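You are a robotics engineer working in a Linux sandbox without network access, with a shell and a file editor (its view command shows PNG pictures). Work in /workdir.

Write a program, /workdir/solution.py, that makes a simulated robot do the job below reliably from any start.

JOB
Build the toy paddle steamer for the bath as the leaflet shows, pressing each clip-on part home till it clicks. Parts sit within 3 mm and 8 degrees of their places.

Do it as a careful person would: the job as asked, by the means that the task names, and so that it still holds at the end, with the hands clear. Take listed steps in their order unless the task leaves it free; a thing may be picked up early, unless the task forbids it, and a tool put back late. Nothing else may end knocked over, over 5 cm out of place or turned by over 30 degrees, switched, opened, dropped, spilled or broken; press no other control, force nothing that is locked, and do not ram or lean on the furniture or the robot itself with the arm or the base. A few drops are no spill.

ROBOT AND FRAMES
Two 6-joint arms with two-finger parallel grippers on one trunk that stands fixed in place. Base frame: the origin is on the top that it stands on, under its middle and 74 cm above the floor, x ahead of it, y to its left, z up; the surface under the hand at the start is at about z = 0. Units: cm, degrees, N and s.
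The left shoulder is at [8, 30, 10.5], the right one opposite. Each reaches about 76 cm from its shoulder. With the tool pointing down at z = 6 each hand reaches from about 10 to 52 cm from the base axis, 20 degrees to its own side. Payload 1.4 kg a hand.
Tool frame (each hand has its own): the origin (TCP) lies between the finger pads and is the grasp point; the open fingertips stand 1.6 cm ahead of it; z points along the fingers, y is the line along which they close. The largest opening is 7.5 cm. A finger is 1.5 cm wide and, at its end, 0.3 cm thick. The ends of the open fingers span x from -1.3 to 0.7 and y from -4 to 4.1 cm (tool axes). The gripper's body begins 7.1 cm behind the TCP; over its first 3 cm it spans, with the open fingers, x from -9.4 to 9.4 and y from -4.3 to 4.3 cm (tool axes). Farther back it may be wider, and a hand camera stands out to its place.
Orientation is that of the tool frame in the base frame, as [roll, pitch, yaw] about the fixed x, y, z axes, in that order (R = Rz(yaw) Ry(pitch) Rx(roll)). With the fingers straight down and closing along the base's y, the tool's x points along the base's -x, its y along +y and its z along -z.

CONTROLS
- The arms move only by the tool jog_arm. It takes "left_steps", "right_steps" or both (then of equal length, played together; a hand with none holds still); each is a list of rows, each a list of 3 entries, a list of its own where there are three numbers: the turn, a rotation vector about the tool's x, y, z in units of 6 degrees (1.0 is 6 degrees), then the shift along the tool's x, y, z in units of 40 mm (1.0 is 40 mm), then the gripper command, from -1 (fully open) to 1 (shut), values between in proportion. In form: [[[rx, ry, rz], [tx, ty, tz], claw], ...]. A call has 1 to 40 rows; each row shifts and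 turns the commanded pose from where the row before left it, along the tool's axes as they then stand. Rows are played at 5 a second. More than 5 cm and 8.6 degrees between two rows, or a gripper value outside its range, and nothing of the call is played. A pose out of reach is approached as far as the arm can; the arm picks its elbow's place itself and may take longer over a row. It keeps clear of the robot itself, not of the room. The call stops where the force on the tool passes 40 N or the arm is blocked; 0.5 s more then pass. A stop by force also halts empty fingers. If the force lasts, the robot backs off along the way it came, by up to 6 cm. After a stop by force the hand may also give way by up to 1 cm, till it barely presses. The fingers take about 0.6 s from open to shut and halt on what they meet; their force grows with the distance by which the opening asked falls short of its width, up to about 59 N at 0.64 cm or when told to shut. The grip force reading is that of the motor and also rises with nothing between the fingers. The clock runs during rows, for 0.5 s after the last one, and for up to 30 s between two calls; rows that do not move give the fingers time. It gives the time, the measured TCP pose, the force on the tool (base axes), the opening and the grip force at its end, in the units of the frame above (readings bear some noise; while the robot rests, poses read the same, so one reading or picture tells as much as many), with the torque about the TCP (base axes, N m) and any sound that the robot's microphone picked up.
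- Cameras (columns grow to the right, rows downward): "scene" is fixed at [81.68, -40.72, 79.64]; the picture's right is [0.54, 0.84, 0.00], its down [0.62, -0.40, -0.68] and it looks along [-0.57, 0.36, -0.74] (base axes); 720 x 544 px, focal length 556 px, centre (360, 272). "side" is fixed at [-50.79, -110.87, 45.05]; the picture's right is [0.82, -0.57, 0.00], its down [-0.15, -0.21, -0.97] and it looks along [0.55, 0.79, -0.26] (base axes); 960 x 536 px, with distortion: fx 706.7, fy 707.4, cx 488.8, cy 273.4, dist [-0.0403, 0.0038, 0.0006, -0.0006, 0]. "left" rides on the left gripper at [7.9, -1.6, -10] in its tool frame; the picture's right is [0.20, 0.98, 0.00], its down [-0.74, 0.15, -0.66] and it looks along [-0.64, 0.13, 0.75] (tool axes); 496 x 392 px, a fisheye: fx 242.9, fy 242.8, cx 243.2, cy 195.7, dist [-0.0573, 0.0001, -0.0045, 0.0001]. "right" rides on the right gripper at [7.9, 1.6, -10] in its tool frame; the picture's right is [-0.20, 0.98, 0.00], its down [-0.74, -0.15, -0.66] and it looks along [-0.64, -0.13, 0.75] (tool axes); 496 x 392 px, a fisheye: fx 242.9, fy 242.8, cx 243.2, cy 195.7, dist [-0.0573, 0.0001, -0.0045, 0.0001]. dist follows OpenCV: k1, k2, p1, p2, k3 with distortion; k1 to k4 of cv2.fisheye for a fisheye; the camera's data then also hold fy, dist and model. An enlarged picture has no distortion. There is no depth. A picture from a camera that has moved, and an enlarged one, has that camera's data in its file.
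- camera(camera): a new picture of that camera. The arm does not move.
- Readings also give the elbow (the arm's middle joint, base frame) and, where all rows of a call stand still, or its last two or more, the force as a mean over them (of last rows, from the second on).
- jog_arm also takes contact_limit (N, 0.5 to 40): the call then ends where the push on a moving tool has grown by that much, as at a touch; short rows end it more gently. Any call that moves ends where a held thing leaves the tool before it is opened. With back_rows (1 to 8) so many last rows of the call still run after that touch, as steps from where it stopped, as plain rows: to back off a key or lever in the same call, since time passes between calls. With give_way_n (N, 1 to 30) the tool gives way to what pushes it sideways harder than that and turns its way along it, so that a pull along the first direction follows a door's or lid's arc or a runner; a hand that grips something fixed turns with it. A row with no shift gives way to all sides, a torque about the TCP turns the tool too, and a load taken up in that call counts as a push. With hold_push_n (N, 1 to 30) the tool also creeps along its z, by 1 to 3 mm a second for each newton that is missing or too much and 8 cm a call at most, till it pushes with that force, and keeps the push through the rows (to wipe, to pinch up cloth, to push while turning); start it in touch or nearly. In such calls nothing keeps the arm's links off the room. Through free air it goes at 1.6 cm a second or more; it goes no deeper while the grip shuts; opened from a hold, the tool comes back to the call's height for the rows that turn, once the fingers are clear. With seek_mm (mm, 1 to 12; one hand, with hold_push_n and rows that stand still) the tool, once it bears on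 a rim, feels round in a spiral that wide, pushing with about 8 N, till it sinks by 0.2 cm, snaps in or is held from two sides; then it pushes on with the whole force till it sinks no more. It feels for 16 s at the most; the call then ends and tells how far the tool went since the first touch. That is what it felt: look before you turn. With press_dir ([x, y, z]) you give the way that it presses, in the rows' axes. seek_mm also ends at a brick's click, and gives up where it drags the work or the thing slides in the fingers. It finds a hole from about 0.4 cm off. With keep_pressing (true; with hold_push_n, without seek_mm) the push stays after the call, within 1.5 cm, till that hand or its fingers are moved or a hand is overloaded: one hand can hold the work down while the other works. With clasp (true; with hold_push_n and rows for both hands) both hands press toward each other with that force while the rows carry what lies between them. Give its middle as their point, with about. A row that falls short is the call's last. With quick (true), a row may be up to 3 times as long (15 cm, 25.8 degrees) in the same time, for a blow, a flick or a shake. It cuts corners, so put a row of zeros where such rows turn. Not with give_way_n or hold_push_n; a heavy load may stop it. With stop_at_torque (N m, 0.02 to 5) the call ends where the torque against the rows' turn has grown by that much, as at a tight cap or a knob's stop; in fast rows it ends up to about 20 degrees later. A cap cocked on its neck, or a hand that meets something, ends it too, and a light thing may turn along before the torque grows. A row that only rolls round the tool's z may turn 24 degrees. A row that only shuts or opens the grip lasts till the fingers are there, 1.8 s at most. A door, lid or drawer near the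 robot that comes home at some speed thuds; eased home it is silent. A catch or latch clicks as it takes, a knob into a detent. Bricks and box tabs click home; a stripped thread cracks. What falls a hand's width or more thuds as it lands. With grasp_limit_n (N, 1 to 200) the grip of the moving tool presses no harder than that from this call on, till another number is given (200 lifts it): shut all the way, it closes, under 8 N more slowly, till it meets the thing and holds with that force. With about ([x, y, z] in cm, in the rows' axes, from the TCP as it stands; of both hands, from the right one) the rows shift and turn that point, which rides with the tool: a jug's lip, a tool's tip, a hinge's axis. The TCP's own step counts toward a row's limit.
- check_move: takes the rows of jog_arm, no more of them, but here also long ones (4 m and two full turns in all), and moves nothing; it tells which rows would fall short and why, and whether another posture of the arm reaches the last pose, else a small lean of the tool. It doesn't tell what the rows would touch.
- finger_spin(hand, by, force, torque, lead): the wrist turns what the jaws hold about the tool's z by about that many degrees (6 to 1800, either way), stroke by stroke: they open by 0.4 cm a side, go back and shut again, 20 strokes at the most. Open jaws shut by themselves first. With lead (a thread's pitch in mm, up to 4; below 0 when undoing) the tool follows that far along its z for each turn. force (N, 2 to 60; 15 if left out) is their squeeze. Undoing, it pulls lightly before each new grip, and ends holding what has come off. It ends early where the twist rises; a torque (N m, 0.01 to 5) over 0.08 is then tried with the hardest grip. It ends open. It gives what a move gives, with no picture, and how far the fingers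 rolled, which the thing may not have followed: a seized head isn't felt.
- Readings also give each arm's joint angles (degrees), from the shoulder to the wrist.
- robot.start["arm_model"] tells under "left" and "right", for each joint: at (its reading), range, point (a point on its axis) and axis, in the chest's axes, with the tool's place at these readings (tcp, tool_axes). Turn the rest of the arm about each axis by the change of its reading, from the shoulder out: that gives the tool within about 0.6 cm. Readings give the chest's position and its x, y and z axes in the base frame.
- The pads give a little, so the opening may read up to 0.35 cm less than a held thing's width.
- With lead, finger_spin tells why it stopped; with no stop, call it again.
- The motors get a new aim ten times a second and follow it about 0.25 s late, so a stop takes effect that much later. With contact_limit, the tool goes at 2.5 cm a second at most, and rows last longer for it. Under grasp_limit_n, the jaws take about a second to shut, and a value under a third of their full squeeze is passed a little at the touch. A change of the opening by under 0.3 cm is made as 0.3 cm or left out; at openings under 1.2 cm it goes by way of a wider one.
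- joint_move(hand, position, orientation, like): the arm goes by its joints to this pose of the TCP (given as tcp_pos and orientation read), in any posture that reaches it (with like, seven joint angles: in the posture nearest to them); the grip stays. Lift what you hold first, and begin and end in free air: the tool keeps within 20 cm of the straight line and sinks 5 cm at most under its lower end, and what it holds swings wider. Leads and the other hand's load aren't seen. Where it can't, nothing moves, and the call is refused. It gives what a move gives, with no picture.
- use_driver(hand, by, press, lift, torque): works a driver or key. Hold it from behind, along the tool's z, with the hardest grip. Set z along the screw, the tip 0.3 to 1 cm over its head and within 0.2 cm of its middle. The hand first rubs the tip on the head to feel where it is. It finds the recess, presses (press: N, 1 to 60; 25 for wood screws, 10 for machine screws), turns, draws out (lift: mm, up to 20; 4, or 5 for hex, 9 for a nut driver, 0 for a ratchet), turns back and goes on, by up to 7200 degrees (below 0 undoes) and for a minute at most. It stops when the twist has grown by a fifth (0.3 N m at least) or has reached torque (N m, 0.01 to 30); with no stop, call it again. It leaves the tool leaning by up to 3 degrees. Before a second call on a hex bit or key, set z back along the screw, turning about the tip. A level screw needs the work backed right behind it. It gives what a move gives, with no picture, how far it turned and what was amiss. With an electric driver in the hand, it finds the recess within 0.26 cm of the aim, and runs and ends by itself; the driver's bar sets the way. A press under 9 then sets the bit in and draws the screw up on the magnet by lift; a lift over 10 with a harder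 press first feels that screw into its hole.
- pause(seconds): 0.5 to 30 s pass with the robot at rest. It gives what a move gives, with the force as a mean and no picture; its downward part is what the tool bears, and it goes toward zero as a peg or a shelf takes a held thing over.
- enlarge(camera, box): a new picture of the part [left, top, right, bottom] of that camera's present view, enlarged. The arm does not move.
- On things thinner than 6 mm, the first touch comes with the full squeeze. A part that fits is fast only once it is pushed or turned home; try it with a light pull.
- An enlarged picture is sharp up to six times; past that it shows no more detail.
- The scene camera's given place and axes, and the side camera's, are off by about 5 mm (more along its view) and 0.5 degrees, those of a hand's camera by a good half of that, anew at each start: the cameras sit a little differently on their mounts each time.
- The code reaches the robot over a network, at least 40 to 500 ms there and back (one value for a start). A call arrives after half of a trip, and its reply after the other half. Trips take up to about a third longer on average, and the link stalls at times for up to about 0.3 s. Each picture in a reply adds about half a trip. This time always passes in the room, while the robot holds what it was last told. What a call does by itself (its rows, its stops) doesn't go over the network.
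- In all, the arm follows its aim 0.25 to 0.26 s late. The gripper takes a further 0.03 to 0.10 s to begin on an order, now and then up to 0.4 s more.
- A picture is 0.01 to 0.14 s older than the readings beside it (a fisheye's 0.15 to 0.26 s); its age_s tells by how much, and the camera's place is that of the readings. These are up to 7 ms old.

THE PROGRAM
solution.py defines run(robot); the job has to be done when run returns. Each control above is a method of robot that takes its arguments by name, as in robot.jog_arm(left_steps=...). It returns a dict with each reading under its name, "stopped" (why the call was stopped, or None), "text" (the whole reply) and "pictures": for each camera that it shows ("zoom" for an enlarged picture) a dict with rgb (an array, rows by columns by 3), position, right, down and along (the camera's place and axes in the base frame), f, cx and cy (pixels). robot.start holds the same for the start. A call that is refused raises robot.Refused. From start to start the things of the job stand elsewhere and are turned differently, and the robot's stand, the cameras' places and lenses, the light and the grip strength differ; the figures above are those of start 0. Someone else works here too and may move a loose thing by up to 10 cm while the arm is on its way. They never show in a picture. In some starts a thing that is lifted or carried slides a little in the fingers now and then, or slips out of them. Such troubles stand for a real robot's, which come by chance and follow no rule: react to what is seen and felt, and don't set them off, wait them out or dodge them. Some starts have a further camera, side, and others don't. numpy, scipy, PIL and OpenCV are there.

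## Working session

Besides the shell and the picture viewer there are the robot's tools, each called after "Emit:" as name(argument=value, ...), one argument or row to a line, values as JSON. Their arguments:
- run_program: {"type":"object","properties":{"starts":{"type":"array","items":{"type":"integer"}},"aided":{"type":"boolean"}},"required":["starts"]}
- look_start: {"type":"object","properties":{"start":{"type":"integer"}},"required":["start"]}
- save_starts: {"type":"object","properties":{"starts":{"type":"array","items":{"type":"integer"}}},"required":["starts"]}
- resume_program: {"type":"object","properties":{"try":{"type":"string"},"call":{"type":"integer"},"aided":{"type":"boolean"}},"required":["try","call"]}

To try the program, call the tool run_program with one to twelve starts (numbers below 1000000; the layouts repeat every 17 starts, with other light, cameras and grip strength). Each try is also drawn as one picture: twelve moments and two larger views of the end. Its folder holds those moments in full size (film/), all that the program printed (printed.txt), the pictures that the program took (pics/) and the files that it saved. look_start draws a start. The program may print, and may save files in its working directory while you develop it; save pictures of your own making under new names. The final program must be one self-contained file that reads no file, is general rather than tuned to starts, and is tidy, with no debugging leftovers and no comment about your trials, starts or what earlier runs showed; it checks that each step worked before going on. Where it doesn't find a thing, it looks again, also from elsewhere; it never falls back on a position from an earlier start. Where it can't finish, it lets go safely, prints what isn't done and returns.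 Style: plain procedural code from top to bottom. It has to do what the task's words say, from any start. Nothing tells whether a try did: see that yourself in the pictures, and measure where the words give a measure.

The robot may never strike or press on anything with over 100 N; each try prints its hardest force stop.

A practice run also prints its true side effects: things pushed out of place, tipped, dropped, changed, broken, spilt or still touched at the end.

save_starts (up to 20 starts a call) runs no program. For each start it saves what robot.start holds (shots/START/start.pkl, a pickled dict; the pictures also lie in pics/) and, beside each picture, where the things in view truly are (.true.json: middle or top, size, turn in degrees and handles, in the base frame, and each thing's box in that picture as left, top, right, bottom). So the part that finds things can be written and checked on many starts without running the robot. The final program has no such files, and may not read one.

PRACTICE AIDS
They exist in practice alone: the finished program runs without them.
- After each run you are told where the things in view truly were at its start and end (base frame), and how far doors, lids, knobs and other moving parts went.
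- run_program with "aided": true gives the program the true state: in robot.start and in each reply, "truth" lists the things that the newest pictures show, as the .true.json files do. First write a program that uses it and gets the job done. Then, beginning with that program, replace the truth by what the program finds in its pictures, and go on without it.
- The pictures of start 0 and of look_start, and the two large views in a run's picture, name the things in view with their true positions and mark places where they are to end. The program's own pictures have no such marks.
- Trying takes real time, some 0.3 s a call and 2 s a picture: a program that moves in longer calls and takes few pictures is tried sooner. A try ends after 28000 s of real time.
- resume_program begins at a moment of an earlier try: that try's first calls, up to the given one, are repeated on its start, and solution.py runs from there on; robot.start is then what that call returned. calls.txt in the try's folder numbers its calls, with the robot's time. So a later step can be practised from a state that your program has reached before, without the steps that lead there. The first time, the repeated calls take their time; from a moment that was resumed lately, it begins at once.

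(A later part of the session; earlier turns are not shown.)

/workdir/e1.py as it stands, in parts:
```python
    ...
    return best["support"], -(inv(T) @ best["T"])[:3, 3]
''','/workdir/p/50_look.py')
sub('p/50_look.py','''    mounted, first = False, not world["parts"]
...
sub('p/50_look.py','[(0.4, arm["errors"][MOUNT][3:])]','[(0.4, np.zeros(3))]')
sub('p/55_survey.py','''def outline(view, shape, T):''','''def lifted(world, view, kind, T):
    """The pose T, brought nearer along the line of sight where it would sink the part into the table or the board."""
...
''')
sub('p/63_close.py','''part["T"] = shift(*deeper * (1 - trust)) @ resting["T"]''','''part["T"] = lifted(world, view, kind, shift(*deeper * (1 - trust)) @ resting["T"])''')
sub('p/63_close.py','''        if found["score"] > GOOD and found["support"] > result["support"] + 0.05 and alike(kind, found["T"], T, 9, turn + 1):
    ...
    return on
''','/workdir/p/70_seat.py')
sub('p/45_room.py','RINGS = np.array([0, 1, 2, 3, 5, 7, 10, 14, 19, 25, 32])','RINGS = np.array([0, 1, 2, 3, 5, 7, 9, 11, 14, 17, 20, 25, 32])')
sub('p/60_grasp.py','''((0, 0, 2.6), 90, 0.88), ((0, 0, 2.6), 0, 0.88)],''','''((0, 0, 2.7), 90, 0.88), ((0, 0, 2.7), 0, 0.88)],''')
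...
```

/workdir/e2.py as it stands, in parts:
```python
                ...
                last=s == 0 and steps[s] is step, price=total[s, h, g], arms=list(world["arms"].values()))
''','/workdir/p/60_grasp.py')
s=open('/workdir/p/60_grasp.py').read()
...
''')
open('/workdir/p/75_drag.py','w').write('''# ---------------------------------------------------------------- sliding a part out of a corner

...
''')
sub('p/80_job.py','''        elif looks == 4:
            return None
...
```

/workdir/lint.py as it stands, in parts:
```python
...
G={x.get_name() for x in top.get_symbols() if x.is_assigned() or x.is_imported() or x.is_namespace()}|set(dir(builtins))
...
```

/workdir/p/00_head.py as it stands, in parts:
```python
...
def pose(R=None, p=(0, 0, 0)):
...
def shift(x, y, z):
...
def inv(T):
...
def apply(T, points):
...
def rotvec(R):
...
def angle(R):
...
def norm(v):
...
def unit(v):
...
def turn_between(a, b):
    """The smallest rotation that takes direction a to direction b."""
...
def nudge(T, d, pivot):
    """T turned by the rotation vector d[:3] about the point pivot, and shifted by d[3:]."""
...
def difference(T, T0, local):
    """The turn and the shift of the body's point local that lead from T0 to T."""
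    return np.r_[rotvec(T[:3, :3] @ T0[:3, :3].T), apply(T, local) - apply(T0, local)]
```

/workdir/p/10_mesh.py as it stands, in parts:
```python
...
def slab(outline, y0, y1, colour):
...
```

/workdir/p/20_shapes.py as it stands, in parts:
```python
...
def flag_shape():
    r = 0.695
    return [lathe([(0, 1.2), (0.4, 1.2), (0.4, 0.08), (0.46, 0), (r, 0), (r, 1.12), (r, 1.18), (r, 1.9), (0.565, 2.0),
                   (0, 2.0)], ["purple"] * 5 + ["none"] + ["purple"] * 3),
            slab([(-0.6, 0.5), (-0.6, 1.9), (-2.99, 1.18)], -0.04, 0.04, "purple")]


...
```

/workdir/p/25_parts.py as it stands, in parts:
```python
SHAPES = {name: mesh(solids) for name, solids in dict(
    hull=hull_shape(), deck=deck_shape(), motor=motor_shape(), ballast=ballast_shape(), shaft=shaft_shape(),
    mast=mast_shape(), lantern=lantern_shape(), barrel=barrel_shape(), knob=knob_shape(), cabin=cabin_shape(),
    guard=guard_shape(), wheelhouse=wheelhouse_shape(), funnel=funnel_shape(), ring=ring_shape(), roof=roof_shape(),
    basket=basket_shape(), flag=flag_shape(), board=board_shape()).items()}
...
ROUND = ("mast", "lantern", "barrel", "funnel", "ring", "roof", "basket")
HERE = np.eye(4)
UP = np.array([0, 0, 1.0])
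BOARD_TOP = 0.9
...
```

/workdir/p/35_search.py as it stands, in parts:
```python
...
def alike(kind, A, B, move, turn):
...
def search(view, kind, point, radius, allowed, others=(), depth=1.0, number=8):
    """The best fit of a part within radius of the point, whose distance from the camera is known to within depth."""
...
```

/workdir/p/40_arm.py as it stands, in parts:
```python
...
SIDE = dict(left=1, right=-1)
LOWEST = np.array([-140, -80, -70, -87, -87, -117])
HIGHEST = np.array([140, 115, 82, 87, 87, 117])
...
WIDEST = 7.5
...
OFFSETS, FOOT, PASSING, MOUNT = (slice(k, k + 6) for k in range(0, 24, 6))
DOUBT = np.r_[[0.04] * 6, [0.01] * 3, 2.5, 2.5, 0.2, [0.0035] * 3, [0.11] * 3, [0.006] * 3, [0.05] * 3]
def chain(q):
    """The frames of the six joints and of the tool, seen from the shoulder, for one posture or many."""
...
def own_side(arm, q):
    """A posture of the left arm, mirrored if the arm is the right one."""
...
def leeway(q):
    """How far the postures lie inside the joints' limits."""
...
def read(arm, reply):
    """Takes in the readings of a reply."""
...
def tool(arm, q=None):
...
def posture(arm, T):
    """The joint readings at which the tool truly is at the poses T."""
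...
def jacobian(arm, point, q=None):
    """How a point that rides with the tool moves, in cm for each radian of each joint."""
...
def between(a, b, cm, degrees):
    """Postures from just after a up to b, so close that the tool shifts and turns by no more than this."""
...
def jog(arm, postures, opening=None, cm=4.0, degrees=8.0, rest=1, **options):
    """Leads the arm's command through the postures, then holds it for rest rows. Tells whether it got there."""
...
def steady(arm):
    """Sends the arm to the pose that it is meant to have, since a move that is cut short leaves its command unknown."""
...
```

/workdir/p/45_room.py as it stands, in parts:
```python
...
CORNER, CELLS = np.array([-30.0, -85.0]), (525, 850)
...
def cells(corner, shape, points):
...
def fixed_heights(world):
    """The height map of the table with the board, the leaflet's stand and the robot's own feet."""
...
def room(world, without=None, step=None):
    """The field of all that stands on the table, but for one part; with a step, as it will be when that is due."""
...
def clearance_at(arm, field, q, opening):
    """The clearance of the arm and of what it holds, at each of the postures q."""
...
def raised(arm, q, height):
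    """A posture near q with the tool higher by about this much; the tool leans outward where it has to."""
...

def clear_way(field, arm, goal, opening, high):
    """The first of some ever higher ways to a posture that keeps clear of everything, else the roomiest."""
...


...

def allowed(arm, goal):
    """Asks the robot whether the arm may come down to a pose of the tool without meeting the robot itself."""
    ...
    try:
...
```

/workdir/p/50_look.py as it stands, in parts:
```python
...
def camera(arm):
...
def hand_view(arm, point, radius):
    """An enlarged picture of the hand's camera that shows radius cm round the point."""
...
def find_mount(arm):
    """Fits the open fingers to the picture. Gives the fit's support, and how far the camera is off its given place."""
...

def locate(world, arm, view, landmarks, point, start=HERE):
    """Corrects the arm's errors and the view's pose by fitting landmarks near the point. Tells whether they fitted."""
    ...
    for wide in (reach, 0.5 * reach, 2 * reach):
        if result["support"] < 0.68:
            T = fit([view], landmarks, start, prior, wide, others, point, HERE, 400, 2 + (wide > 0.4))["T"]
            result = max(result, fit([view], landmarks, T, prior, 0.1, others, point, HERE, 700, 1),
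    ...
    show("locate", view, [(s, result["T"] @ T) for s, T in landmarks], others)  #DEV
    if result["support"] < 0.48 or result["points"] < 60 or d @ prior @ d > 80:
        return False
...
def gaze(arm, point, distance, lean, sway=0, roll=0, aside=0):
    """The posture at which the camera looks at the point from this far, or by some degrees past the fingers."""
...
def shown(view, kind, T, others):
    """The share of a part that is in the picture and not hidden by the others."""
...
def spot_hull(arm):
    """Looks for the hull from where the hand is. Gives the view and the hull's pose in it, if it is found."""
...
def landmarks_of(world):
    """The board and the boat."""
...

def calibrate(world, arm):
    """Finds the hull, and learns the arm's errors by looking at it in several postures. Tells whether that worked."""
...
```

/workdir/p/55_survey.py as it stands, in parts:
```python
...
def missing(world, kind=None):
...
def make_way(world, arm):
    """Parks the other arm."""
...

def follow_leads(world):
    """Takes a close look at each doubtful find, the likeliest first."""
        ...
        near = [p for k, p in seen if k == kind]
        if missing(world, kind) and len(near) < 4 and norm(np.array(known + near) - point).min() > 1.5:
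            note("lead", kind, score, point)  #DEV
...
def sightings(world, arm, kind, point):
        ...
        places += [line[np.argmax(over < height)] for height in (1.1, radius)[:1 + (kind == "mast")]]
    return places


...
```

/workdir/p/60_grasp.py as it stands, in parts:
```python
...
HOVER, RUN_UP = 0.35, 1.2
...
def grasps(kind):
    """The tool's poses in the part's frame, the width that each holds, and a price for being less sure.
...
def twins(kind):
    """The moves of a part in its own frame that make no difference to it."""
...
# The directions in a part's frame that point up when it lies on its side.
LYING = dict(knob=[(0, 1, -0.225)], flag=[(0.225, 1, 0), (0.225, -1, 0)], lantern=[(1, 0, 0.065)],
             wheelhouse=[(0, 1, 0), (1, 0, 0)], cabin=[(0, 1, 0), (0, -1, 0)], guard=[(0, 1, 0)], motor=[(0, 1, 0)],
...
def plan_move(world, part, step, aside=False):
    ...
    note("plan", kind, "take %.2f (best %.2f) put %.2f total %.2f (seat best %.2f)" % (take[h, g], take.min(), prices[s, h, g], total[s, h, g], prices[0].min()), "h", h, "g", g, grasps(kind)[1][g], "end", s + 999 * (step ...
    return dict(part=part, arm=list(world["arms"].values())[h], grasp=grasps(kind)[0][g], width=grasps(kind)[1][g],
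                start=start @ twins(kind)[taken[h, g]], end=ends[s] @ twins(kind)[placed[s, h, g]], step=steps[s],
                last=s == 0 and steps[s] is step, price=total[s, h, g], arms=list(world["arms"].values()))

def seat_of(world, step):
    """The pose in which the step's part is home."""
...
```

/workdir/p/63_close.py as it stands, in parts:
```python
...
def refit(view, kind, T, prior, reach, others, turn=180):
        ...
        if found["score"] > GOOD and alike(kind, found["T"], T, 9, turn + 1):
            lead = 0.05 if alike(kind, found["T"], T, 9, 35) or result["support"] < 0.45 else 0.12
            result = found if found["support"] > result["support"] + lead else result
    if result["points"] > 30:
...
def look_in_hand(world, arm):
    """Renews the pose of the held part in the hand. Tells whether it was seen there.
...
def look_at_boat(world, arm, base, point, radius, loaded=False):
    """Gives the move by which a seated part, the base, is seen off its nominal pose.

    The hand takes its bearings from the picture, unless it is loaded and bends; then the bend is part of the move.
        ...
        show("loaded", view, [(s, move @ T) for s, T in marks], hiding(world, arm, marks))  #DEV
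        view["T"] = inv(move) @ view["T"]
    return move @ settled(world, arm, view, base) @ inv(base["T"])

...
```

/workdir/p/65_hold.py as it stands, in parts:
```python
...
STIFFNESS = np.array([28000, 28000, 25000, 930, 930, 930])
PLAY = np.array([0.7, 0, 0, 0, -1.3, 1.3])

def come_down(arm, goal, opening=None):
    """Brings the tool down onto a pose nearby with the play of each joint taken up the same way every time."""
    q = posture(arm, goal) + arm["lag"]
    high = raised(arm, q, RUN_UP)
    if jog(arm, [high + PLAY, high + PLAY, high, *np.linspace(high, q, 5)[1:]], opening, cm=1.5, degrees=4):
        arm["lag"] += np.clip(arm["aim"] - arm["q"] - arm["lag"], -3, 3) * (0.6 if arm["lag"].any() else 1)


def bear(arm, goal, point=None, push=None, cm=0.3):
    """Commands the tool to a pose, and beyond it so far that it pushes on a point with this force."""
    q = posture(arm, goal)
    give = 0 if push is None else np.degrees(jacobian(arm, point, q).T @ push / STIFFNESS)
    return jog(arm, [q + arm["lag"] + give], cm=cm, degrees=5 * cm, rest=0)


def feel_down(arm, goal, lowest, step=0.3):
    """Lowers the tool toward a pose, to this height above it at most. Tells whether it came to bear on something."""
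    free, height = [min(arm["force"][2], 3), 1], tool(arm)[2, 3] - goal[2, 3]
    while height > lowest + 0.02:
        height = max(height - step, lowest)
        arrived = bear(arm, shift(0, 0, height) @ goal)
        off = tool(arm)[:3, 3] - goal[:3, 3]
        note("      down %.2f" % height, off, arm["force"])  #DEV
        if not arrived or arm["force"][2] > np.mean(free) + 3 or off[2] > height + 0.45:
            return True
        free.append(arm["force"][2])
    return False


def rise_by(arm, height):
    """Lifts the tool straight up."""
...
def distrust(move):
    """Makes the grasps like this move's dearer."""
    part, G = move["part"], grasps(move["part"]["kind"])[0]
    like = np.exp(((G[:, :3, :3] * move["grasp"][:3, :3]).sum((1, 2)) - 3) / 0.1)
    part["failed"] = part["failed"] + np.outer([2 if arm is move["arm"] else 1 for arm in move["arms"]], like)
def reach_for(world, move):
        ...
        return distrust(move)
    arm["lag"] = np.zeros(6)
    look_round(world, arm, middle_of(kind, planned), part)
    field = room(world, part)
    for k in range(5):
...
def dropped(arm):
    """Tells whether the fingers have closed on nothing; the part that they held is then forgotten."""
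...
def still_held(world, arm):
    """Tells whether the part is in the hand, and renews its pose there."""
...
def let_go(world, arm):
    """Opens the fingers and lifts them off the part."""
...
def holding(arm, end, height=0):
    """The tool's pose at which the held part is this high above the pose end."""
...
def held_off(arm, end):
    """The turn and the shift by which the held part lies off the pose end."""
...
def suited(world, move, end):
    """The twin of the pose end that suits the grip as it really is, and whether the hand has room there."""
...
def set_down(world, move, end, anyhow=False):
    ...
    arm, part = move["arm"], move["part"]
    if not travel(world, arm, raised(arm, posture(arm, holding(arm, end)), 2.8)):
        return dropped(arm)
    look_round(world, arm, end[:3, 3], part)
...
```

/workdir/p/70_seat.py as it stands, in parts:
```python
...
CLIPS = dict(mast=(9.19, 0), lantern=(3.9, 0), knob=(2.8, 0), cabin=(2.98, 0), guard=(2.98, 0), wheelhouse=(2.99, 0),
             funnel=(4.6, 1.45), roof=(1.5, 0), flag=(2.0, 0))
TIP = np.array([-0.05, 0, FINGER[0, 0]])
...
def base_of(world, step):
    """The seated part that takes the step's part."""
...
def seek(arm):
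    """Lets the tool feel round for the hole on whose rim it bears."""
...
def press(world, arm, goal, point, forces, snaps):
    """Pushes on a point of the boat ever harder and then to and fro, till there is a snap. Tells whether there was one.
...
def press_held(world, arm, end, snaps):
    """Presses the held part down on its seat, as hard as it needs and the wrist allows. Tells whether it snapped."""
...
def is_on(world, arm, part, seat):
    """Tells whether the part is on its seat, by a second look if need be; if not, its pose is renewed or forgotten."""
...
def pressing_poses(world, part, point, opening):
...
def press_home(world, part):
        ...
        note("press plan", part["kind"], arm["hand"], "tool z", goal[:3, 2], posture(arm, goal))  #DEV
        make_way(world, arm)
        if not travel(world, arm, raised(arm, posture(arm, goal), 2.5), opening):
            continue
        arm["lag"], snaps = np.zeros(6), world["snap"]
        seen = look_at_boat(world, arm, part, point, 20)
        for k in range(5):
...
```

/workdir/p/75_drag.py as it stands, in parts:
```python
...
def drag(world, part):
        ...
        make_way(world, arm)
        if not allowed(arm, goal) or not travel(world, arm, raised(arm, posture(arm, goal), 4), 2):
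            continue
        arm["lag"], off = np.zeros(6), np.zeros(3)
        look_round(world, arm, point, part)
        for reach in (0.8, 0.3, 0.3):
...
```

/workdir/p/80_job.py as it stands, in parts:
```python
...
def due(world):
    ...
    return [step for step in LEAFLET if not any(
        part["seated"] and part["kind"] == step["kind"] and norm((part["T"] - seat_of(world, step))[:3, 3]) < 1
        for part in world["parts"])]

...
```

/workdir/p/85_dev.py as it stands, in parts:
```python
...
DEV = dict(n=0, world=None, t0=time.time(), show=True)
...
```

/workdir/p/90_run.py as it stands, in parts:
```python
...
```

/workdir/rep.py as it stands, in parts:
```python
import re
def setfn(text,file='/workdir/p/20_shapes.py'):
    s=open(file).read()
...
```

```bash
cd /workdir && cp -r p p_bak030 && cat > ed32.py <<'E'
from rep import *
import re,glob
sub('p/20_shapes.py','''(r, 0), (r, 1.12), (r, 1.18), (r, 1.9), (0.565, 2.0),
                   (0, 2.0)], ["purple"] * 5 + ["none"] + ["purple"] * 3),
            slab([(-0.6, 0.5), (-0.6, 1.9), (-2.99, 1.18)], -0.04, 0.04, "purple")]''','''(r, 0), (r, 1.1), (r, 1.19), (r, 1.9), (0.595, 2.0),
                   (0, 2.0)], ["purple"] * 5 + ["none"] + ["purple"] * 3),
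            slab([(-0.6, 0.5), (-0.6, 1.9), (-2.99, 1.19)], -0.1, 0.1, "purple")]''')
sub('p/60_grasp.py','flag=[(0.225, 1, 0), (0.225, -1, 0)]','flag=[(0.204, 1, 0), (0.204, -1, 0)]')
# leeway
for f in glob.glob('p/*.py'):
    s=open(f).read();s=re.sub(r'(?<!def )leeway\(','leeway(arm, ',s);open(f,'w').write(s)
sub('p/40_arm.py','-80, -70, -87','-80, -62, -87')
setfn('''def leeway(arm, q):
    """How far the postures lie inside the joints' limits, as read and as true; a straight elbow costs the wrist some."""
    true = q + np.degrees(arm["errors"][OFFSETS])
    inside = np.minimum(np.minimum(q, true + 2) - LOWEST, HIGHEST - np.maximum(q, true - 2)).min(-1)
    return np.minimum(inside, HIGHEST[3] + 2.5 - true[..., 3] - 85 / np.maximum(q[..., 2] + 76, 1))''','/workdir/p/40_arm.py')
sub('p/00_head.py','''    return np.r_[rotvec(T[:3, :3] @ T0[:3, :3].T), apply(T, local) - apply(T0, local)]
''','''    return np.r_[rotvec(T[:3, :3] @ T0[:3, :3].T), apply(T, local) - apply(T0, local)]


def close_by(T, T0, cm, degrees):
    """Tells whether two poses lie this near to each other, seen from above."""
    return norm((T - T0)[:2, 3]) < cm and angle(inv(T0) @ T) < degrees
''')
# travel
s=open('p/45_room.py').read();a=s.index('def clear_way');b=s.index('def allowed')
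s=s[:a]+'''def exits(arm, q):
    """Ways from a posture into the open: upward, or back along the fingers first."""
    back = posture(arm, tool(arm, q) @ shift(0, 0, -5))
    return ([[raised(arm, q, h) for h in heights] for heights in ((2,), (5,), (3, 10), (5, 16))]
            + [[back, raised(arm, back, h)] for h in (3, 10) if leeway(arm, back) > 0])


def clear_way(field, arm, goal, high):
    """The shortest of some ways to a posture that keeps well clear of everything, else the roomiest.

    There is none if the hand would meet something toward the way's end.
    """
    start, tried = arm["aim"], []
    ends = chain(np.array([start, goal]))[:, 6, :3, 3]
    room_at_ends = clearance_at(arm, field, np.array([start, goal]), arm["gap"])
    ways = [] if high else [[goal]] + [out + back[::-1] + [goal] for out in exits(arm, start) for back in exits(arm, goal)]
    ways.sort(key=lambda way: norm(np.diff([start] + way, axis=0)).sum())
    ways += [[raised(arm, start, h), np.r_[start[0], bent, 0, start[5]], np.r_[goal[0], bent, 0, goal[5]],
              raised(arm, goal, h), goal] for bent in ((-15, 15, 45), (0, -10, 45)) for h in (5, 12)]
    for way in ways:
        q = np.vstack([between(a, b, 0.6, 2) for a, b in zip([start] + way, way)])
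        away, gaps = norm(chain(q)[:, 6, None, :3, 3] - ends), clearance_at(arm, field, q, arm["gap"])
        needed = np.minimum(1.2 if arm["located"] else 1.5, (room_at_ends - 0.3 + 0.25 * away).min(1))
        tried.append(((gaps - needed).min(), (gaps[away[:, 1] < away[:, 0]] < -0.15).any(), way))
        if tried[-1][0] >= -0.01:
            break
    _, barred, way = max(tried, key=lambda t: t[0])
    note("travel", arm["hand"], goal, len(tried), "short %.2f" % max(t[0] for t in tried), "BARRED" * int(barred))  #DEV
    return [] if barred else way


def travel(world, arm, goal, opening=None):
    """Takes the arm to a posture, if need be by a high way, and sets the fingers there. Tells whether it got there."""
    for high in (False, True) if leeway(arm, goal) > -1 else ():
        if arm["adrift"]:
            steady(arm)
        way = clear_way(room(world, arm["held"]), arm, goal, high)
        if not way:
            return False
        if jog(arm, np.repeat(way, 2, 0), rest=0):
            return opening is None or abs(min(opening, WIDEST) - arm["opening"]) < 0.1 or jog(arm, [], opening, rest=2)
        note("TRAVEL CUT SHORT", arm["q"], goal)  #DEV
        jog(arm, [raised(arm, arm["aim"], 3)])
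    return False


'''+s[b:];open('p/45_room.py','w').write(s)
# calibrate
sub('p/50_look.py','def locate(world, arm, view, landmarks, point, start=HERE):','def locate(world, arm, view, landmarks, point, starts=(HERE,)):')
sub('p/50_look.py','''        if result["support"] < 0.68:
            T = fit''','''        for start in starts if result["support"] < 0.68 else ():
            T = fit''')
sub('p/50_look.py','d @ prior @ d > 80:','d @ prior @ d > (80 if arm["located"] else 40):')
s=open('p/50_look.py').read();a=s.index('def calibrate')
s=s[:a]+'''def first_bearings(world, arm):
    """Takes the hand's bearings from the hull, wherever that is seen. Tells whether it was.

    What the left hand sees settles where the boat is taken to be.
    """
    view, T = spot_hull(arm)
    if T is None:
        return False
    if arm["hand"] == "left":
        world["boat"] = pose(turn_between(T[:3, 2], UP) @ T[:3, :3], np.r_[T[:2, 3], BOARD_TOP])
        world["parts"] = [dict(kind="hull", T=world["boat"].copy(), seated=True)]
        world["ground"] = fixed_heights(world)
    eye, thought, seen = view["T"][:3, 3], world["boat"][:3, 3], T[:3, 3]
    swung = nudge(HERE, np.r_[rotvec(turn_between(unit(thought - eye), unit(seen - eye))), 0, 0, 0], eye)
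    starts = T @ inv(world["boat"]), swung, shift(*seen - apply(swung, thought)) @ swung, shift(*seen - thought)
    return locate(world, arm, view, landmarks_of(world), thought, starts)


def more_bearings(world, arm):
    """Learns the arm's errors by looking at the boat in several postures. Tells whether they agree."""
    middle, good, bad = apply(world["boat"], [0, 0, 2]), 0, 0
    for looks in ((33, 14, 0, 0), (30, 16, 20, 60), (30, 18, -20, -60), (32, 24, 0, 0), (32, 14, -20, 25), (32, 14, 20, -25)):
        q = gaze(arm, middle, *looks)
        if good < 4 and bad < good + 2 and travel(world, arm, q):
            fitted = locate(world, arm, hand_view(arm, middle, 18), landmarks_of(world), middle)
            good, bad = good + fitted, bad + (not fitted)
    note("errors", np.degrees(arm["errors"][:9]), arm["errors"][9:12], np.degrees(arm["errors"][18:21]), arm["errors"][21:])  #DEV
    return good > max(bad, 1)


def calibrate(world, arm):
    """Learns where the arm's camera sits, where the boat is, and the arm's errors. Tells whether that worked."""
    mounts = [(0.4, np.zeros(3))]
    postures = [own_side(arm, [-base, -20, 5, pitch, 0, roll]) for base, pitch, roll in
                ((35, 65, 0), (50, 65, 0), (22, 70, 0), (35, 75, 35), (45, 55, -30), (60, 75, 0), (10, 75, 0))]
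    for q in postures:
        if max(support for support, _ in mounts) < 0.6:
            jog(arm, [q], WIDEST)
            mounts.append(find_mount(arm))
    for q in postures:
        if not arm["located"]:
            arm.update(errors=np.r_[np.zeros(21), max(mounts, key=lambda found: found[0])[1]], doubt=np.diag(DOUBT ** 2))
            jog(arm, [q], WIDEST)
            arm["located"] = first_bearings(world, arm) and more_bearings(world, arm)
    return arm["located"]
''';open('p/50_look.py','w').write(s)
# leads
sub('p/55_survey.py','''def follow_leads(world):''','''def plausible(world, kind, point):
    """Tells whether a part may lie at the point: in reach, and on the table, the board or the boat."""
    under = room(world)["layers"][cells(CORNER, CELLS, point)]
    return (point[0] > 0 and min(norm(point - arm["shoulder"][:3, 3]) for arm in world["arms"].values()) < 62
            and world["ground"][cells(CORNER, CELLS, point)] < 5 and point[2] < under[8] + SHAPES[kind]["radius"] + 3)


def follow_leads(world):''')
sub('p/55_survey.py','''        if missing(world, kind) and len(near) < 4 and norm(np.array(known + near) - point).min() > 1.5:''','''        if (missing(world, kind) and len(near) < 4 and norm(np.array(known + near) - point).min() > 1.5
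                and plausible(world, kind, point)):''')
sub('p/55_survey.py','''    return places
''','''    return [place for place in places if plausible(world, kind, place)]
''')
# plan: keep the end upright
sub('p/60_grasp.py','''    return dict(part=part, arm=list(world["arms"].values())[h], grasp=grasps(kind)[0][g], width=grasps(kind)[1][g],
                start=start @ twins(kind)[taken[h, g]], end=ends[s] @ twins(kind)[placed[s, h, g]], step=steps[s],
                last=s == 0 and steps[s] is step, price=total[s, h, g], arms=list(world["arms"].values()))''','''    twin, arms = twins(kind)[placed[s, h, g]], list(world["arms"].values())
    return dict(part=part, arms=arms, arm=arms[h], number=g, grasp=twin @ grasps(kind)[0][g], width=grasps(kind)[1][g],
                start=start @ twins(kind)[taken[h, g]] @ inv(twin), end=ends[s], step=steps[s],
                last=s == 0 and steps[s] is step, price=total[s, h, g])''')
sub('p/65_hold.py','''(G[:, :3, :3] * move["grasp"][:3, :3])''','''(G[:, :3, :3] * G[move["number"], :3, :3])''')
sub('p/80_job.py','''        part["seated"] and part["kind"] == step["kind"] and norm((part["T"] - seat_of(world, step))[:3, 3]) < 1
''','''        part["seated"] and part["kind"] == step["kind"] and norm((part["T"] - seat_of(world, step))[:2, 3]) < 1
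''')
# refit guard
sub('p/63_close.py','''            lead = 0.05 if alike(kind, found["T"], T, 9, 35) or result["support"] < 0.45 else 0.12
''','''            hidden = max(shown(view, kind, result["T"], others) - shown(view, kind, found["T"], others), 0)
            lead = 0.05 if alike(kind, found["T"], T, 9, 35) or result["support"] < 0.45 else 0.12 + 0.6 * hidden
''')
sub('p/63_close.py','''    """Gives the move by which a seated part, the base, is seen off its nominal pose.
''','''    """Gives the move by which a seated part, the base, is seen off its nominal pose; nothing if the boat isn't seen.
''')
sub('p/63_close.py','''        view["T"] = inv(move) @ view["T"]
''','''        if move is HERE:
            return None
        view["T"] = inv(move) @ view["T"]
''')
# holding
setfn('''def come_down(arm, goal, opening=None):
    """Brings the tool down onto a pose with the play of each joint taken up the same way every time.

    Tells whether it got there; it then also knows better how far the joints lag behind their command.
    """
    q = posture(arm, goal)
    high = raised(arm, q, RUN_UP)
    if leeway(arm, q) < -1.5 or not (close_by(tool(arm), goal, 2.5, 12) or travel(arm["world"], arm, high)):
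        return False
    way = np.array([high + PLAY, high + PLAY, high, *np.linspace(high, q, 5)[1:]]) + arm["lag"]
    if not jog(arm, way, opening, cm=1.5, degrees=4):
        return False
    if arm["force"][2] < 5 or not arm["lag"].any():
        arm["lag"] += np.clip(arm["aim"] - arm["q"] - arm["lag"], -3, 3) * (0.6 if arm["lag"].any() else 1)
    return True


def bear(arm, goal, point=None, push=None, cm=0.3):
    """Commands the tool to a pose nearby, and beyond it so far that it pushes on a point with this force.

    Tells whether it got there. If the pose is too far off, the tool lets up instead.
    """
    q = posture(arm, goal)
    if leeway(arm, q) < -1.5 or not close_by(tool(arm), goal, 2.5, 12):
        note("BEAR REFUSED", leeway(arm, q), difference(tool(arm), goal, np.zeros(3)))  #DEV
        jog(arm, [arm["q"] + arm["lag"]], cm=cm, rest=0)
        return False
    give = 0 if push is None else np.degrees(jacobian(arm, point, q).T @ push / STIFFNESS)
    return jog(arm, [q + arm["lag"] + give], cm=cm, degrees=5 * cm, rest=0)''','/workdir/p/65_hold.py')
sub('p/65_hold.py','''def bear(arm,''','''def hover(world, arm, goal, least, opening=None):
    """Takes the hand over a pose, this high or till it is well clear of everything. Tells whether it got there."""
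    extra = np.arange(0, 5, 0.5)
    q = np.array([raised(arm, posture(arm, goal), least + height) for height in extra])
    gaps = clearance_at(arm, room(world, arm["held"]), q, arm["gap"] if opening is None else opening)
    best, arm["lag"] = q[np.argmax(np.minimum(gaps, 1.2) - 0.12 * extra)], np.zeros(6)
    note("   hover", extra[np.argmax(np.minimum(gaps, 1.2) - 0.12 * extra)], gaps)  #DEV
    make_way(world, arm)
    return travel(world, arm, raised(arm, best, RUN_UP), opening) and come_down(arm, tool(arm, best))


def bear(arm,''')
sub('p/65_hold.py','''    make_way(world, arm)
    if not allowed(arm, goal) or not travel(world, arm, raised(arm, posture(arm, goal), over + 2.0), width + 2.5):
        return distrust(move)
    arm["lag"] = np.zeros(6)
''','''    make_way(world, arm)
    if not allowed(arm, goal) or not hover(world, arm, goal, over + 1.5, min(width + 2.5, WIDEST)):
        return distrust(move)
''')
sub('p/65_hold.py','''        if k == 4 or gap < -0.2 or leeway(arm, posture(arm, goal)) < -0.5:
            return distrust(move)
        come_down(arm, above, opening)
''','''        if k == 4 or gap < -0.2 or leeway(arm, posture(arm, goal)) < -0.5 or not come_down(arm, above, opening):
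            return distrust(move)
''')
sub('p/65_hold.py','''    if not travel(world, arm, raised(arm, posture(arm, holding(arm, end)), 2.8)):
        return dropped(arm)''','''    if not hover(world, arm, holding(arm, end), 2.2):
        return dropped(arm)''')
sub('p/65_hold.py','''    arm["lag"] = np.zeros(6)
    come_down(arm, holding(arm, end, 1.0))
''','''    if not come_down(arm, holding(arm, end, 1.0)):
        return dropped(arm)
''')
sub('p/75_drag.py','''not travel(world, arm, raised(arm, posture(arm, goal), 4), 2):
            continue
        arm["lag"], off = np.zeros(6), np.zeros(3)
''','''not hover(world, arm, goal, 3, 2):
            continue
''')
setfn('''def seek(arm, mm):
    """Lets the tool feel round for the hole on whose rim it bears."""
    down = (inv(chain(arm["q"])[6]) @ chain(posture(arm, shift(0, 0, -0.3) @ tool(arm)))[6])[:3, 3]
    before = tool(arm)  #DEV
    jog(arm, [], rest=3, hold_push_n=9, seek_mm=mm, press_dir=unit(down).tolist())
    note("   SEEK", mm, (tool(arm) - before)[:3, 3], arm["force"], "tool z", tool(arm)[:3, 2])  #DEV
    arm.update(aim=arm["q"] + arm["lag"], adrift=True)


def next_aim(misses, sight):
    """The offset from a seat that is likeliest to go in, after these offsets didn't. Depth is seen least well."""
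    grid = np.stack(np.meshgrid(*[np.linspace(-0.5, 0.5, 41)] * 2), -1).reshape(-1, 2)
    odds = np.exp(-0.5 * (norm(grid) / 0.13) ** 2 + 0.5 * (grid @ sight[:2] / 0.14) ** 2)
    for miss in misses:
        odds *= 1 - 0.7 * np.exp(-0.5 * (norm(grid - miss) / 0.1) ** 2)
    return grid[odds.argmax()]


def line_up(world, arm, step, end, aim):
    """Hovers the held part over the pose end, offset by aim. Gives the pose under it, or nothing if it can't get there."""
    kind, entry, seen = step["kind"], step["entry"], shift(*aim) @ end
    point, reach = end[:3, 3] + entry * UP, 0 if kind in ROUND else 0.5 * SHAPES[kind]["radius"]
    for k in range(7):
        if not come_down(arm, holding(arm, seen, entry + HOVER + 0.3 * (k == 0))) or dropped(arm):
            return None
        move = look_at_boat(world, arm, base_of(world, step), point, max(8, SHAPES[kind]["radius"] + 4))
        if move is None:
            return None
        seen = shift(*aim) @ move @ end
        off = held_off(arm, seen)
        note("   align", np.degrees(off[:3]), off[3:] - (entry + HOVER) * UP, arm["force"], arm["lag"])  #DEV
        if norm(off[3:5]) + reach * abs(off[2]) < 0.07 + 0.015 * k and off[5] > entry - 0.1:
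            break
    return seen if norm(off[3:5]) < 0.5 else None


def fit_on(world, move, end):
    """Feeds the held part onto its pin or into its socket, presses it down and lets go. Tells whether it went on.

    A part that is to be taken again is let go just above its seat, lest it clip on.
    """
    arm, part, step = move["arm"], move["part"], move["step"]
    entry, base, radius = step["entry"], base_of(world, step), max(8, SHAPES[part["kind"]]["radius"] + 4)
    lowest, within = -0.8 if move["last"] else 0.4, max(entry - 0.35, min(0.8 * entry, 0.6))

    def off_seat():
        look_in_hand(world, arm)
        bend = look_at_boat(world, arm, base, end[:3, 3], radius, True)
        return np.full(6, 9.0) if bend is None else held_off(arm, bend @ end)

    def sunk(off, height):
        return (-0.7 < off[5] - bias[2] < height and norm(off[3:5] - bias[:2]) < 0.7 and norm(off[:2]) < np.radians(12)
                and (part["kind"] in ROUND or abs(off[2]) < np.radians(4.5)))

    if not hover(world, arm, holding(arm, end), entry + HOVER + 1.0):
        return False
    look_at_boat(world, arm, base, end[:3, 3], 20)
    bias, misses, snaps = np.zeros(3), [], world["snap"]
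    while len(misses) < 6 and still_held(world, arm):
        end, fits = suited(world, move, end)
        sight = unit(end[:3, 3] + entry * UP - camera(arm)[:3, 3])
        aim = bias + np.r_[next_aim([miss - bias[:2] for miss in misses], sight), 0]
        seen = line_up(world, arm, step, end, aim) if fits else None
        if seen is None:
            return False
        if entry < 1.5 or not feel_down(arm, holding(arm, seen), entry - 0.9):
            feel_down(arm, holding(arm, seen), lowest, 0.3 + 0.1 * (entry > 1.5))
        if dropped(arm):
            return False
        off = touch = off_seat()
        note("   touch", np.degrees(off[:3]), off[3:], "entry", entry, "aim", aim, arm["force"])  #DEV
        if misses and move["last"] and world["snap"] == snaps and not sunk(off, within) and sunk(off, entry + 0.5):
            seek(arm, min(2 + 2 * len(misses), 8))
            off = off_seat()
            note("   sought", np.degrees(off[:3]), off[3:], arm["force"])  #DEV
            seen[:2, 3] += held_off(arm, seen)[3:5]
        entered = sunk(off, within)
        if move["last"] and (entered or world["snap"] > snaps):
            part["fast"] = press_held(world, arm, seen, snaps)
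            if dropped(arm):
                return False
            entered = part["fast"] or sunk(off_seat(), min(0.4, 0.55 * entry))
            note("   pressed", part["fast"], entered)  #DEV
        if entered:
            let_go(world, arm)
            part["T"] = end
            return True
        if abs(touch[5] - entry) < 0.4:
            bias += 0.6 * ((touch[5] - entry) * sight / min(sight[2], -0.6) - bias)
        misses.append(touch[3:5])
        note("MISS", part["kind"], len(misses), "bias", bias)  #DEV
        rise_by(arm, np.clip(entry + 1.0 - held_off(arm, end)[5], 1.0, entry + 1.5))
    return False


def press_home(world, part):
    """Presses on a seated part with the fingertips, in one way and then in another, till it snaps or is off its seat."""
    top, opening = CLIPS[part["kind"]]
    point = apply(part["T"], [1.2 * (part["kind"] == "cabin"), 0, top])
    for arm, goal in pressing_poses(world, part, point, opening)[:2]:
        note("press plan", part["kind"], arm["hand"], "tool z", goal[:3, 2], posture(arm, goal))  #DEV
        if not hover(world, arm, goal, 2.0, opening):
            continue
        seen, snaps, off = look_at_boat(world, arm, part, point, 20), world["snap"], np.inf
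        for k in range(5):
            if off > 0.08 + 0.02 * k and seen is not None and come_down(arm, shift(0, 0, 0.7) @ seen @ goal):
                seen = look_at_boat(world, arm, part, point, 8)
                off = np.inf if seen is None else norm((tool(arm) - seen @ goal)[:2, 3])
                note("   align", off)  #DEV
        if off < 0.3:
            goal = shift(*apply(seen, point) - point) @ goal
            feel_down(arm, goal, -0.7)
            part["fast"] = press(world, arm, goal, apply(goal, TIP), (12, 16, 20, 24, 28, 31), snaps)
        rise_by(arm, 2.5)
        if not is_on(world, arm, part, part["T"]) or part["fast"]:
            return''','/workdir/p/70_seat.py')
E
python ed32.py && python build.py dev && grep -n "leeway(" p/*.py | grep -v "leeway(arm, " ; grep -h " touch " runs/029*/log.txt runs/030_start[038]*/log.txt | python -c "
import sys,re,numpy as np
A=np.array([[float(x) for g in re.search(r'touch \[(.*?)\] \[(.*?)\] entry ([\d.]+)',l).groups() for x in g.split()] for l in sys.stdin])
A=A[A[:,5]<.45];print(len(A),np.percentile(np.hypot(A[:,0],A[:,1]),[50,90,99,100]),np.percentile(np.hypot(A[:,3],A[:,4]),[50,90,99,100]))"
```

```text
2846 lines
127 [0.53740115 1.80107001 4.61207101 5.17872571] [0.05830952 0.22557671 0.53199746 0.84095184]
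```

```bash
cd /workdir && python - <<'E'
from rep import *
sub('p/70_seat.py','norm(off[3:5] - bias[:2]) < 0.7','norm(off[3:5] - bias[:2]) < 1')
E
cat t19.py | head -50; (timeout 500 python t19.py 0 2 3 4 5 6 7 8 -k flag,roof > v/t19a.txt 2>&1 &  timeout 500 python t19.py 9 10 11 12 13 14 15 16 1 -k flag,roof > v/t19b.txt 2>&1; wait); cat v/t19a.txt v/t19b.txt | cut -c1-200
```

```text
# offline run of the planner: t19.py [layouts] [-k kinds]
from cmp import *
import dev
a=sys.argv[1:];kinds=None
if '-k' in a: kinds=a[a.index('-k')+1].split(',');a=a[:a.index('-k')]
def fixed(s):
    w=W(s);tr=truth(s);P=[];B=[]
    for a_ in w['arms'].values(): a_['world']=w
    for p in w['parts']: p['failed']=0;p['moves']=0
    bad={(2,'ballast'):(36.2,13.4,2.1),(7,'roof'):(49.8,-42.3,1.3),(13,'roof'):(38.2,-55.7,1.7),(15,'roof'):(52,-36.3,1.7)}
    for p in w['parts'][1:]:
        if (s,p['kind']) in bad: p['T']=shift(*(np.array(bad[s,p['kind']])-SHAPES[p['kind']]['middle']))
        c=middle_of(p['kind'],p['T']);ts=[t for t in tr if NAMES.get(t['name'])==p['kind']]
        t=min(ts,key=lambda t:norm(c-t['centre'])) if ts else None
        if t and norm(c-t['centre'])<5: P.append(p);B.append(t['centre'])
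    hx=37.45 if s==0 else 42.45;hy=w['boat'][1,3];hy=np.round((hy+7.5)/5)*5-7.53
    M=w['boat']@inv(pose(rz(-90),(hx,hy,.9)))
    for p,b in zip(P,B): p['T']=shift(*(apply(M,b)-middle_of(p['kind'],p['T'])))@p['T']
    return w
def lean(T): return np.degrees(np.arccos(min(-T[2,2],1)))
txt=['']
def carry(w,m):
    p=m['part'];p['moves']+=1
    txt[0]+='%s%s%.0f(%d>%d)'%('' if p['kind']==txt[1] else '['+p['kind']+']',m['arm']['hand'][0],m['price'],lean(m['start']@m['grasp']),lean(m['end']@m['grasp']))
    p['T']=m['end'];p['seated']=m['last']
dev.carry=carry

dev.inspect=lambda *a: txt.__setitem__(0,txt[0]+'?')
dev.right_side_up=lambda *a: None
if __name__=='__main__':
 for s in [int(x) for x in a] or range(17):
    w=fixed(s);out=[];t0=time.process_time();w['ground']=fixed_heights(w)
    for p in w['parts']: p.update(fast=True,searches=0,last=None)
    for step in LEAFLET:
        txt[:]=['',step['kind']];part=None
        if not kinds and step['kind'] in ('motor','cabin','guard'): save_from_the_boat(w,step)
        if not kinds or step['kind'] in kinds:
            part=do_step(w,step)
            if not part: txt[0]+='NONE'
        part=part or [p for p in w['parts'] if p['kind']==step['kind'] and not p['seated']][0]
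        if 'NONE' in txt[0]: txt[0]+=str(np.round(middle_of(part['kind'],part['T']),0))
        part['T'],part['seated']=seat_of(w,step),True
        if txt[0].count('(')>1 or 'NONE' in txt[0] or '?' in txt[0] or kinds and txt[0]: out.append(step['kind'][:4]+':'+txt[0])
0 17s ['230156'] roof:r3(6>15) flag:l16(2>1)r12(26>70)r3(20>20)
2 17s ['230416'] roof:r3(10>9) flag:r18(12>11)r13(52>39)r4(19>19)
3 16s ['233872'] roof:r4(15>14) flag:l17(7>6)r13(47>44)r3(24>24)
4 16s ['235408'] roof:r3(5>5) flag:l17(2>3)r13(26>70)r3(25>25)
5 16s ['240852'] roof:r5(11>14) flag:l17(7>8)r13(52>39)r3(24>24)
6 16s ['242516'] roof:r3(9>9) flag:r21(17>18)r13(52>39)r3(29>29)
7 15s ['244052'] roof:r3(20>20) flag:l17(7>6)r13(47>44)r3(25>25)
8 8s ['246740'] roof:r3(6>25) flag:r15(47>44)r4(24>24)
9 1s ['153428'] roof:r3(4>5) flag:r4(30>30)
10 9s ['230408'] roof:r4(0>0) flag:r14(47>44)r4(19>19)
11 0s ['230408'] roof:r3(5>19) flag:r4(25>24)
12 16s ['233864'] roof:r4(25>24) flag:l18(2>1)r14(52>39)r3(34>34)
13 8s ['235528'] roof:r3(4>4) flag:r16(29>64)r3(14>14)
14 0s ['235528'] roof:r3(3>19) flag:r4(30>29)
15 1s ['235528'] roof:r4(20>19) flag:r5(40>40)
16 16s ['257160'] roof:r3(9>10) flag:l17(12>11)r13(47>45)r3(25>25)
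1 0s ['257160'] roof:r3(9>9) flag:r5(35>34)
```

```bash
cd /workdir && python build.py dev && rm -f STOP && (setsid nohup sh -c 'sleep 560; touch /workdir/STOP' >/dev/null 2>&1 &)
```

```text
2846 lines
```

Emit:
run_program(
  starts=[2,5],
)

```text
start 2: the program ran to its end; ended at 2019 s after 1280 calls; force stops 0; side effects: none; picture: runs/032_start2/film.png
truly, at the start (base frame, cm): ballast weight middle [36.2, 13.4, 2.1], turned -67.0 degrees; clockwork motor middle [46.0, 23.6, 3.2], turned -37.0 degrees; paddle shaft middle [43.4, 3.4, 3.5], turned -90.0 degrees; boat deck middle [28.6, -17.5, 2.5], turned -90.0 degrees; life ring middle [21.0, 18.2, 1.1], turned -104.0 degrees; life ring middle [22.3, 3.1, 1.3], turned -160.0 degrees; cargo barrel middle [45.8, 10.8, 2.2], turned -62.0 degrees; lookout basket middle [29.6, -1.3, 1.7], turned -46.0 degrees; winding knob middle [52.4, 8.8, 0.8], turned -38.0 degrees; boat cabin middle [47.2, -43.9, 2.9], turned 7.0 degrees; paddle guard middle [31.8, -42.2, 2.1], turned 51.0 degrees; boat funnel middle [40.8, -32.7, 1.9], turned 82.0 degrees; paddle guard middle [21.3, -41.9, 2.1], turned 146.0 degrees; boat funnel middle [38.9, -46.9, 1.9], turned 19.0 degrees; wheelhouse middle [50.8, -53.3, 2.4], turned 91.0 degrees; wheelhouse roof middle [37.4, -55.2, 1.7], turned 143.0 degrees
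truly, at the end (base frame, cm): ballast weight middle [42.4, -21.1, 2.6], turned 90.0 degrees; clockwork motor middle [42.5, -10.7, 4.1], turned -90.0 degrees; paddle shaft middle [42.4, -17.0, 4.0], turned -90.0 degrees; boat deck middle [42.6, -17.6, 5.7], turned -90.0 degrees; life ring middle [37.1, -17.2, 7.8], turned 56.0 degrees; life ring middle [48.1, -17.1, 7.8], turned 151.0 degrees; cargo barrel middle [42.6, -24.6, 6.6], turned -174.0 degrees; lookout basket middle [42.5, -27.0, 11.6], turned -102.0 degrees; winding knob middle [42.5, -10.7, 7.1], turned 92.0 degrees; boat cabin middle [42.6, -18.0, 7.3], turned -90.0 degrees; paddle guard middle [37.1, -17.1, 6.8], turned 90.0 degrees; boat funnel middle [42.6, -17.7, 10.6], turned 159.0 degrees; paddle guard middle [48.1, -17.1, 6.8], turned -90.0 degrees; boat funnel middle [42.6, -14.7, 10.6], turned -156.0 degrees; wheelhouse middle [42.6, -21.1, 9.8], turned 92.0 degrees; wheelhouse roof middle [42.6, -21.1, 11.5], turned -173.0 degrees

start 5: the program ran to its end; ended at 584 s after 413 calls; force stops 0; side effects: none; picture: runs/032_start5/film.png
truly, at the start (base frame, cm): ballast weight middle [50.5, 44.9, 1.3], turned 90.0 degrees; clockwork motor middle [35.9, 37.5, 3.6], turned -28.0 degrees; paddle shaft middle [43.4, 23.4, 3.5], turned -90.0 degrees; boat deck middle [20.6, 2.1, 1.6], turned -169.0 degrees; life ring middle [29.9, 19.7, 1.3], turned -135.0 degrees; life ring middle [32.4, 45.9, 0.4], turned 63.0 degrees; cargo barrel middle [50.1, 34.2, 2.2], turned -108.0 degrees; lookout basket middle [19.9, 18.1, 0.8], turned 86.0 degrees; winding knob middle [43.3, 38.9, 1.5], turned 175.0 degrees; boat cabin middle [40.3, -23.6, 2.9], turned -46.0 degrees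; paddle guard middle [30.4, -11.8, 2.1], turned -173.0 degrees; boat funnel middle [41.2, -14.8, 1.9], turned 23.0 degrees; paddle guard middle [15.3, -14.1, 1.2], turned -172.0 degrees; boat funnel middle [34.3, -39.0, 1.0], turned -101.0 degrees; wheelhouse middle [52.8, -28.9, 1.5], turned 2.0 degrees; wheelhouse roof middle [44.0, -36.6, 1.5], turned 76.0 degrees
truly, at the end (base frame, cm): ballast weight middle [42.5, -1.1, 2.6], turned 90.0 degrees; clockwork motor middle [42.4, 9.4, 4.1], turned -90.0 degrees; paddle shaft middle [42.6, 3.0, 4.0], turned -90.0 degrees; boat deck middle [24.2, -0.7, 2.1], turned -152.0 degrees; life ring middle [29.9, 19.7, 1.3], turned -135.0 degrees; life ring middle [32.4, 45.9, 0.4], turned 63.0 degrees; cargo barrel middle [50.1, 34.2, 2.2], turned -108.0 degrees; lookout basket middle [19.9, 18.1, 0.8], turned 86.0 degrees; winding knob middle [43.3, 38.9, 1.5], turned 175.0 degrees; boat cabin middle [40.3, -23.6, 2.9], turned -46.0 degrees; paddle guard middle [30.4, -11.8, 2.1], turned -173.0 degrees; boat funnel middle [41.2, -14.8, 1.9], turned 23.0 degrees; paddle guard middle [15.3, -14.1, 1.2], turned -172.0 degrees; boat funnel middle [34.3, -39.0, 1.0], turned -101.0 degrees; wheelhouse middle [52.8, -28.9, 1.5], turned 2.0 degrees; wheelhouse roof middle [44.0, -36.6, 1.4], turned 76.0 degrees
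Not done: the deck is not on the hull.
Not done: the mast is not on the hull.
Not done: the lantern is not on the hull.
Not done: the barrel is not on the deck.
Not done: the knob is not on the motor.
Not done: the cabin is not on the deck.
Not done: the guard is not on the deck.
Not done: the guard is not on the deck.
Not done: the wheelhouse is not on the cabin.
Not done: the funnel is not on the cabin.
Not done: the funnel is not on the cabin.
Not done: the ring is not on the guard.
Not done: the ring is not on the guard.
Not done: the roof is not on the wheelhouse.
Not done: the basket is not on the mast.
Not done: the flag is not on the mast.
```

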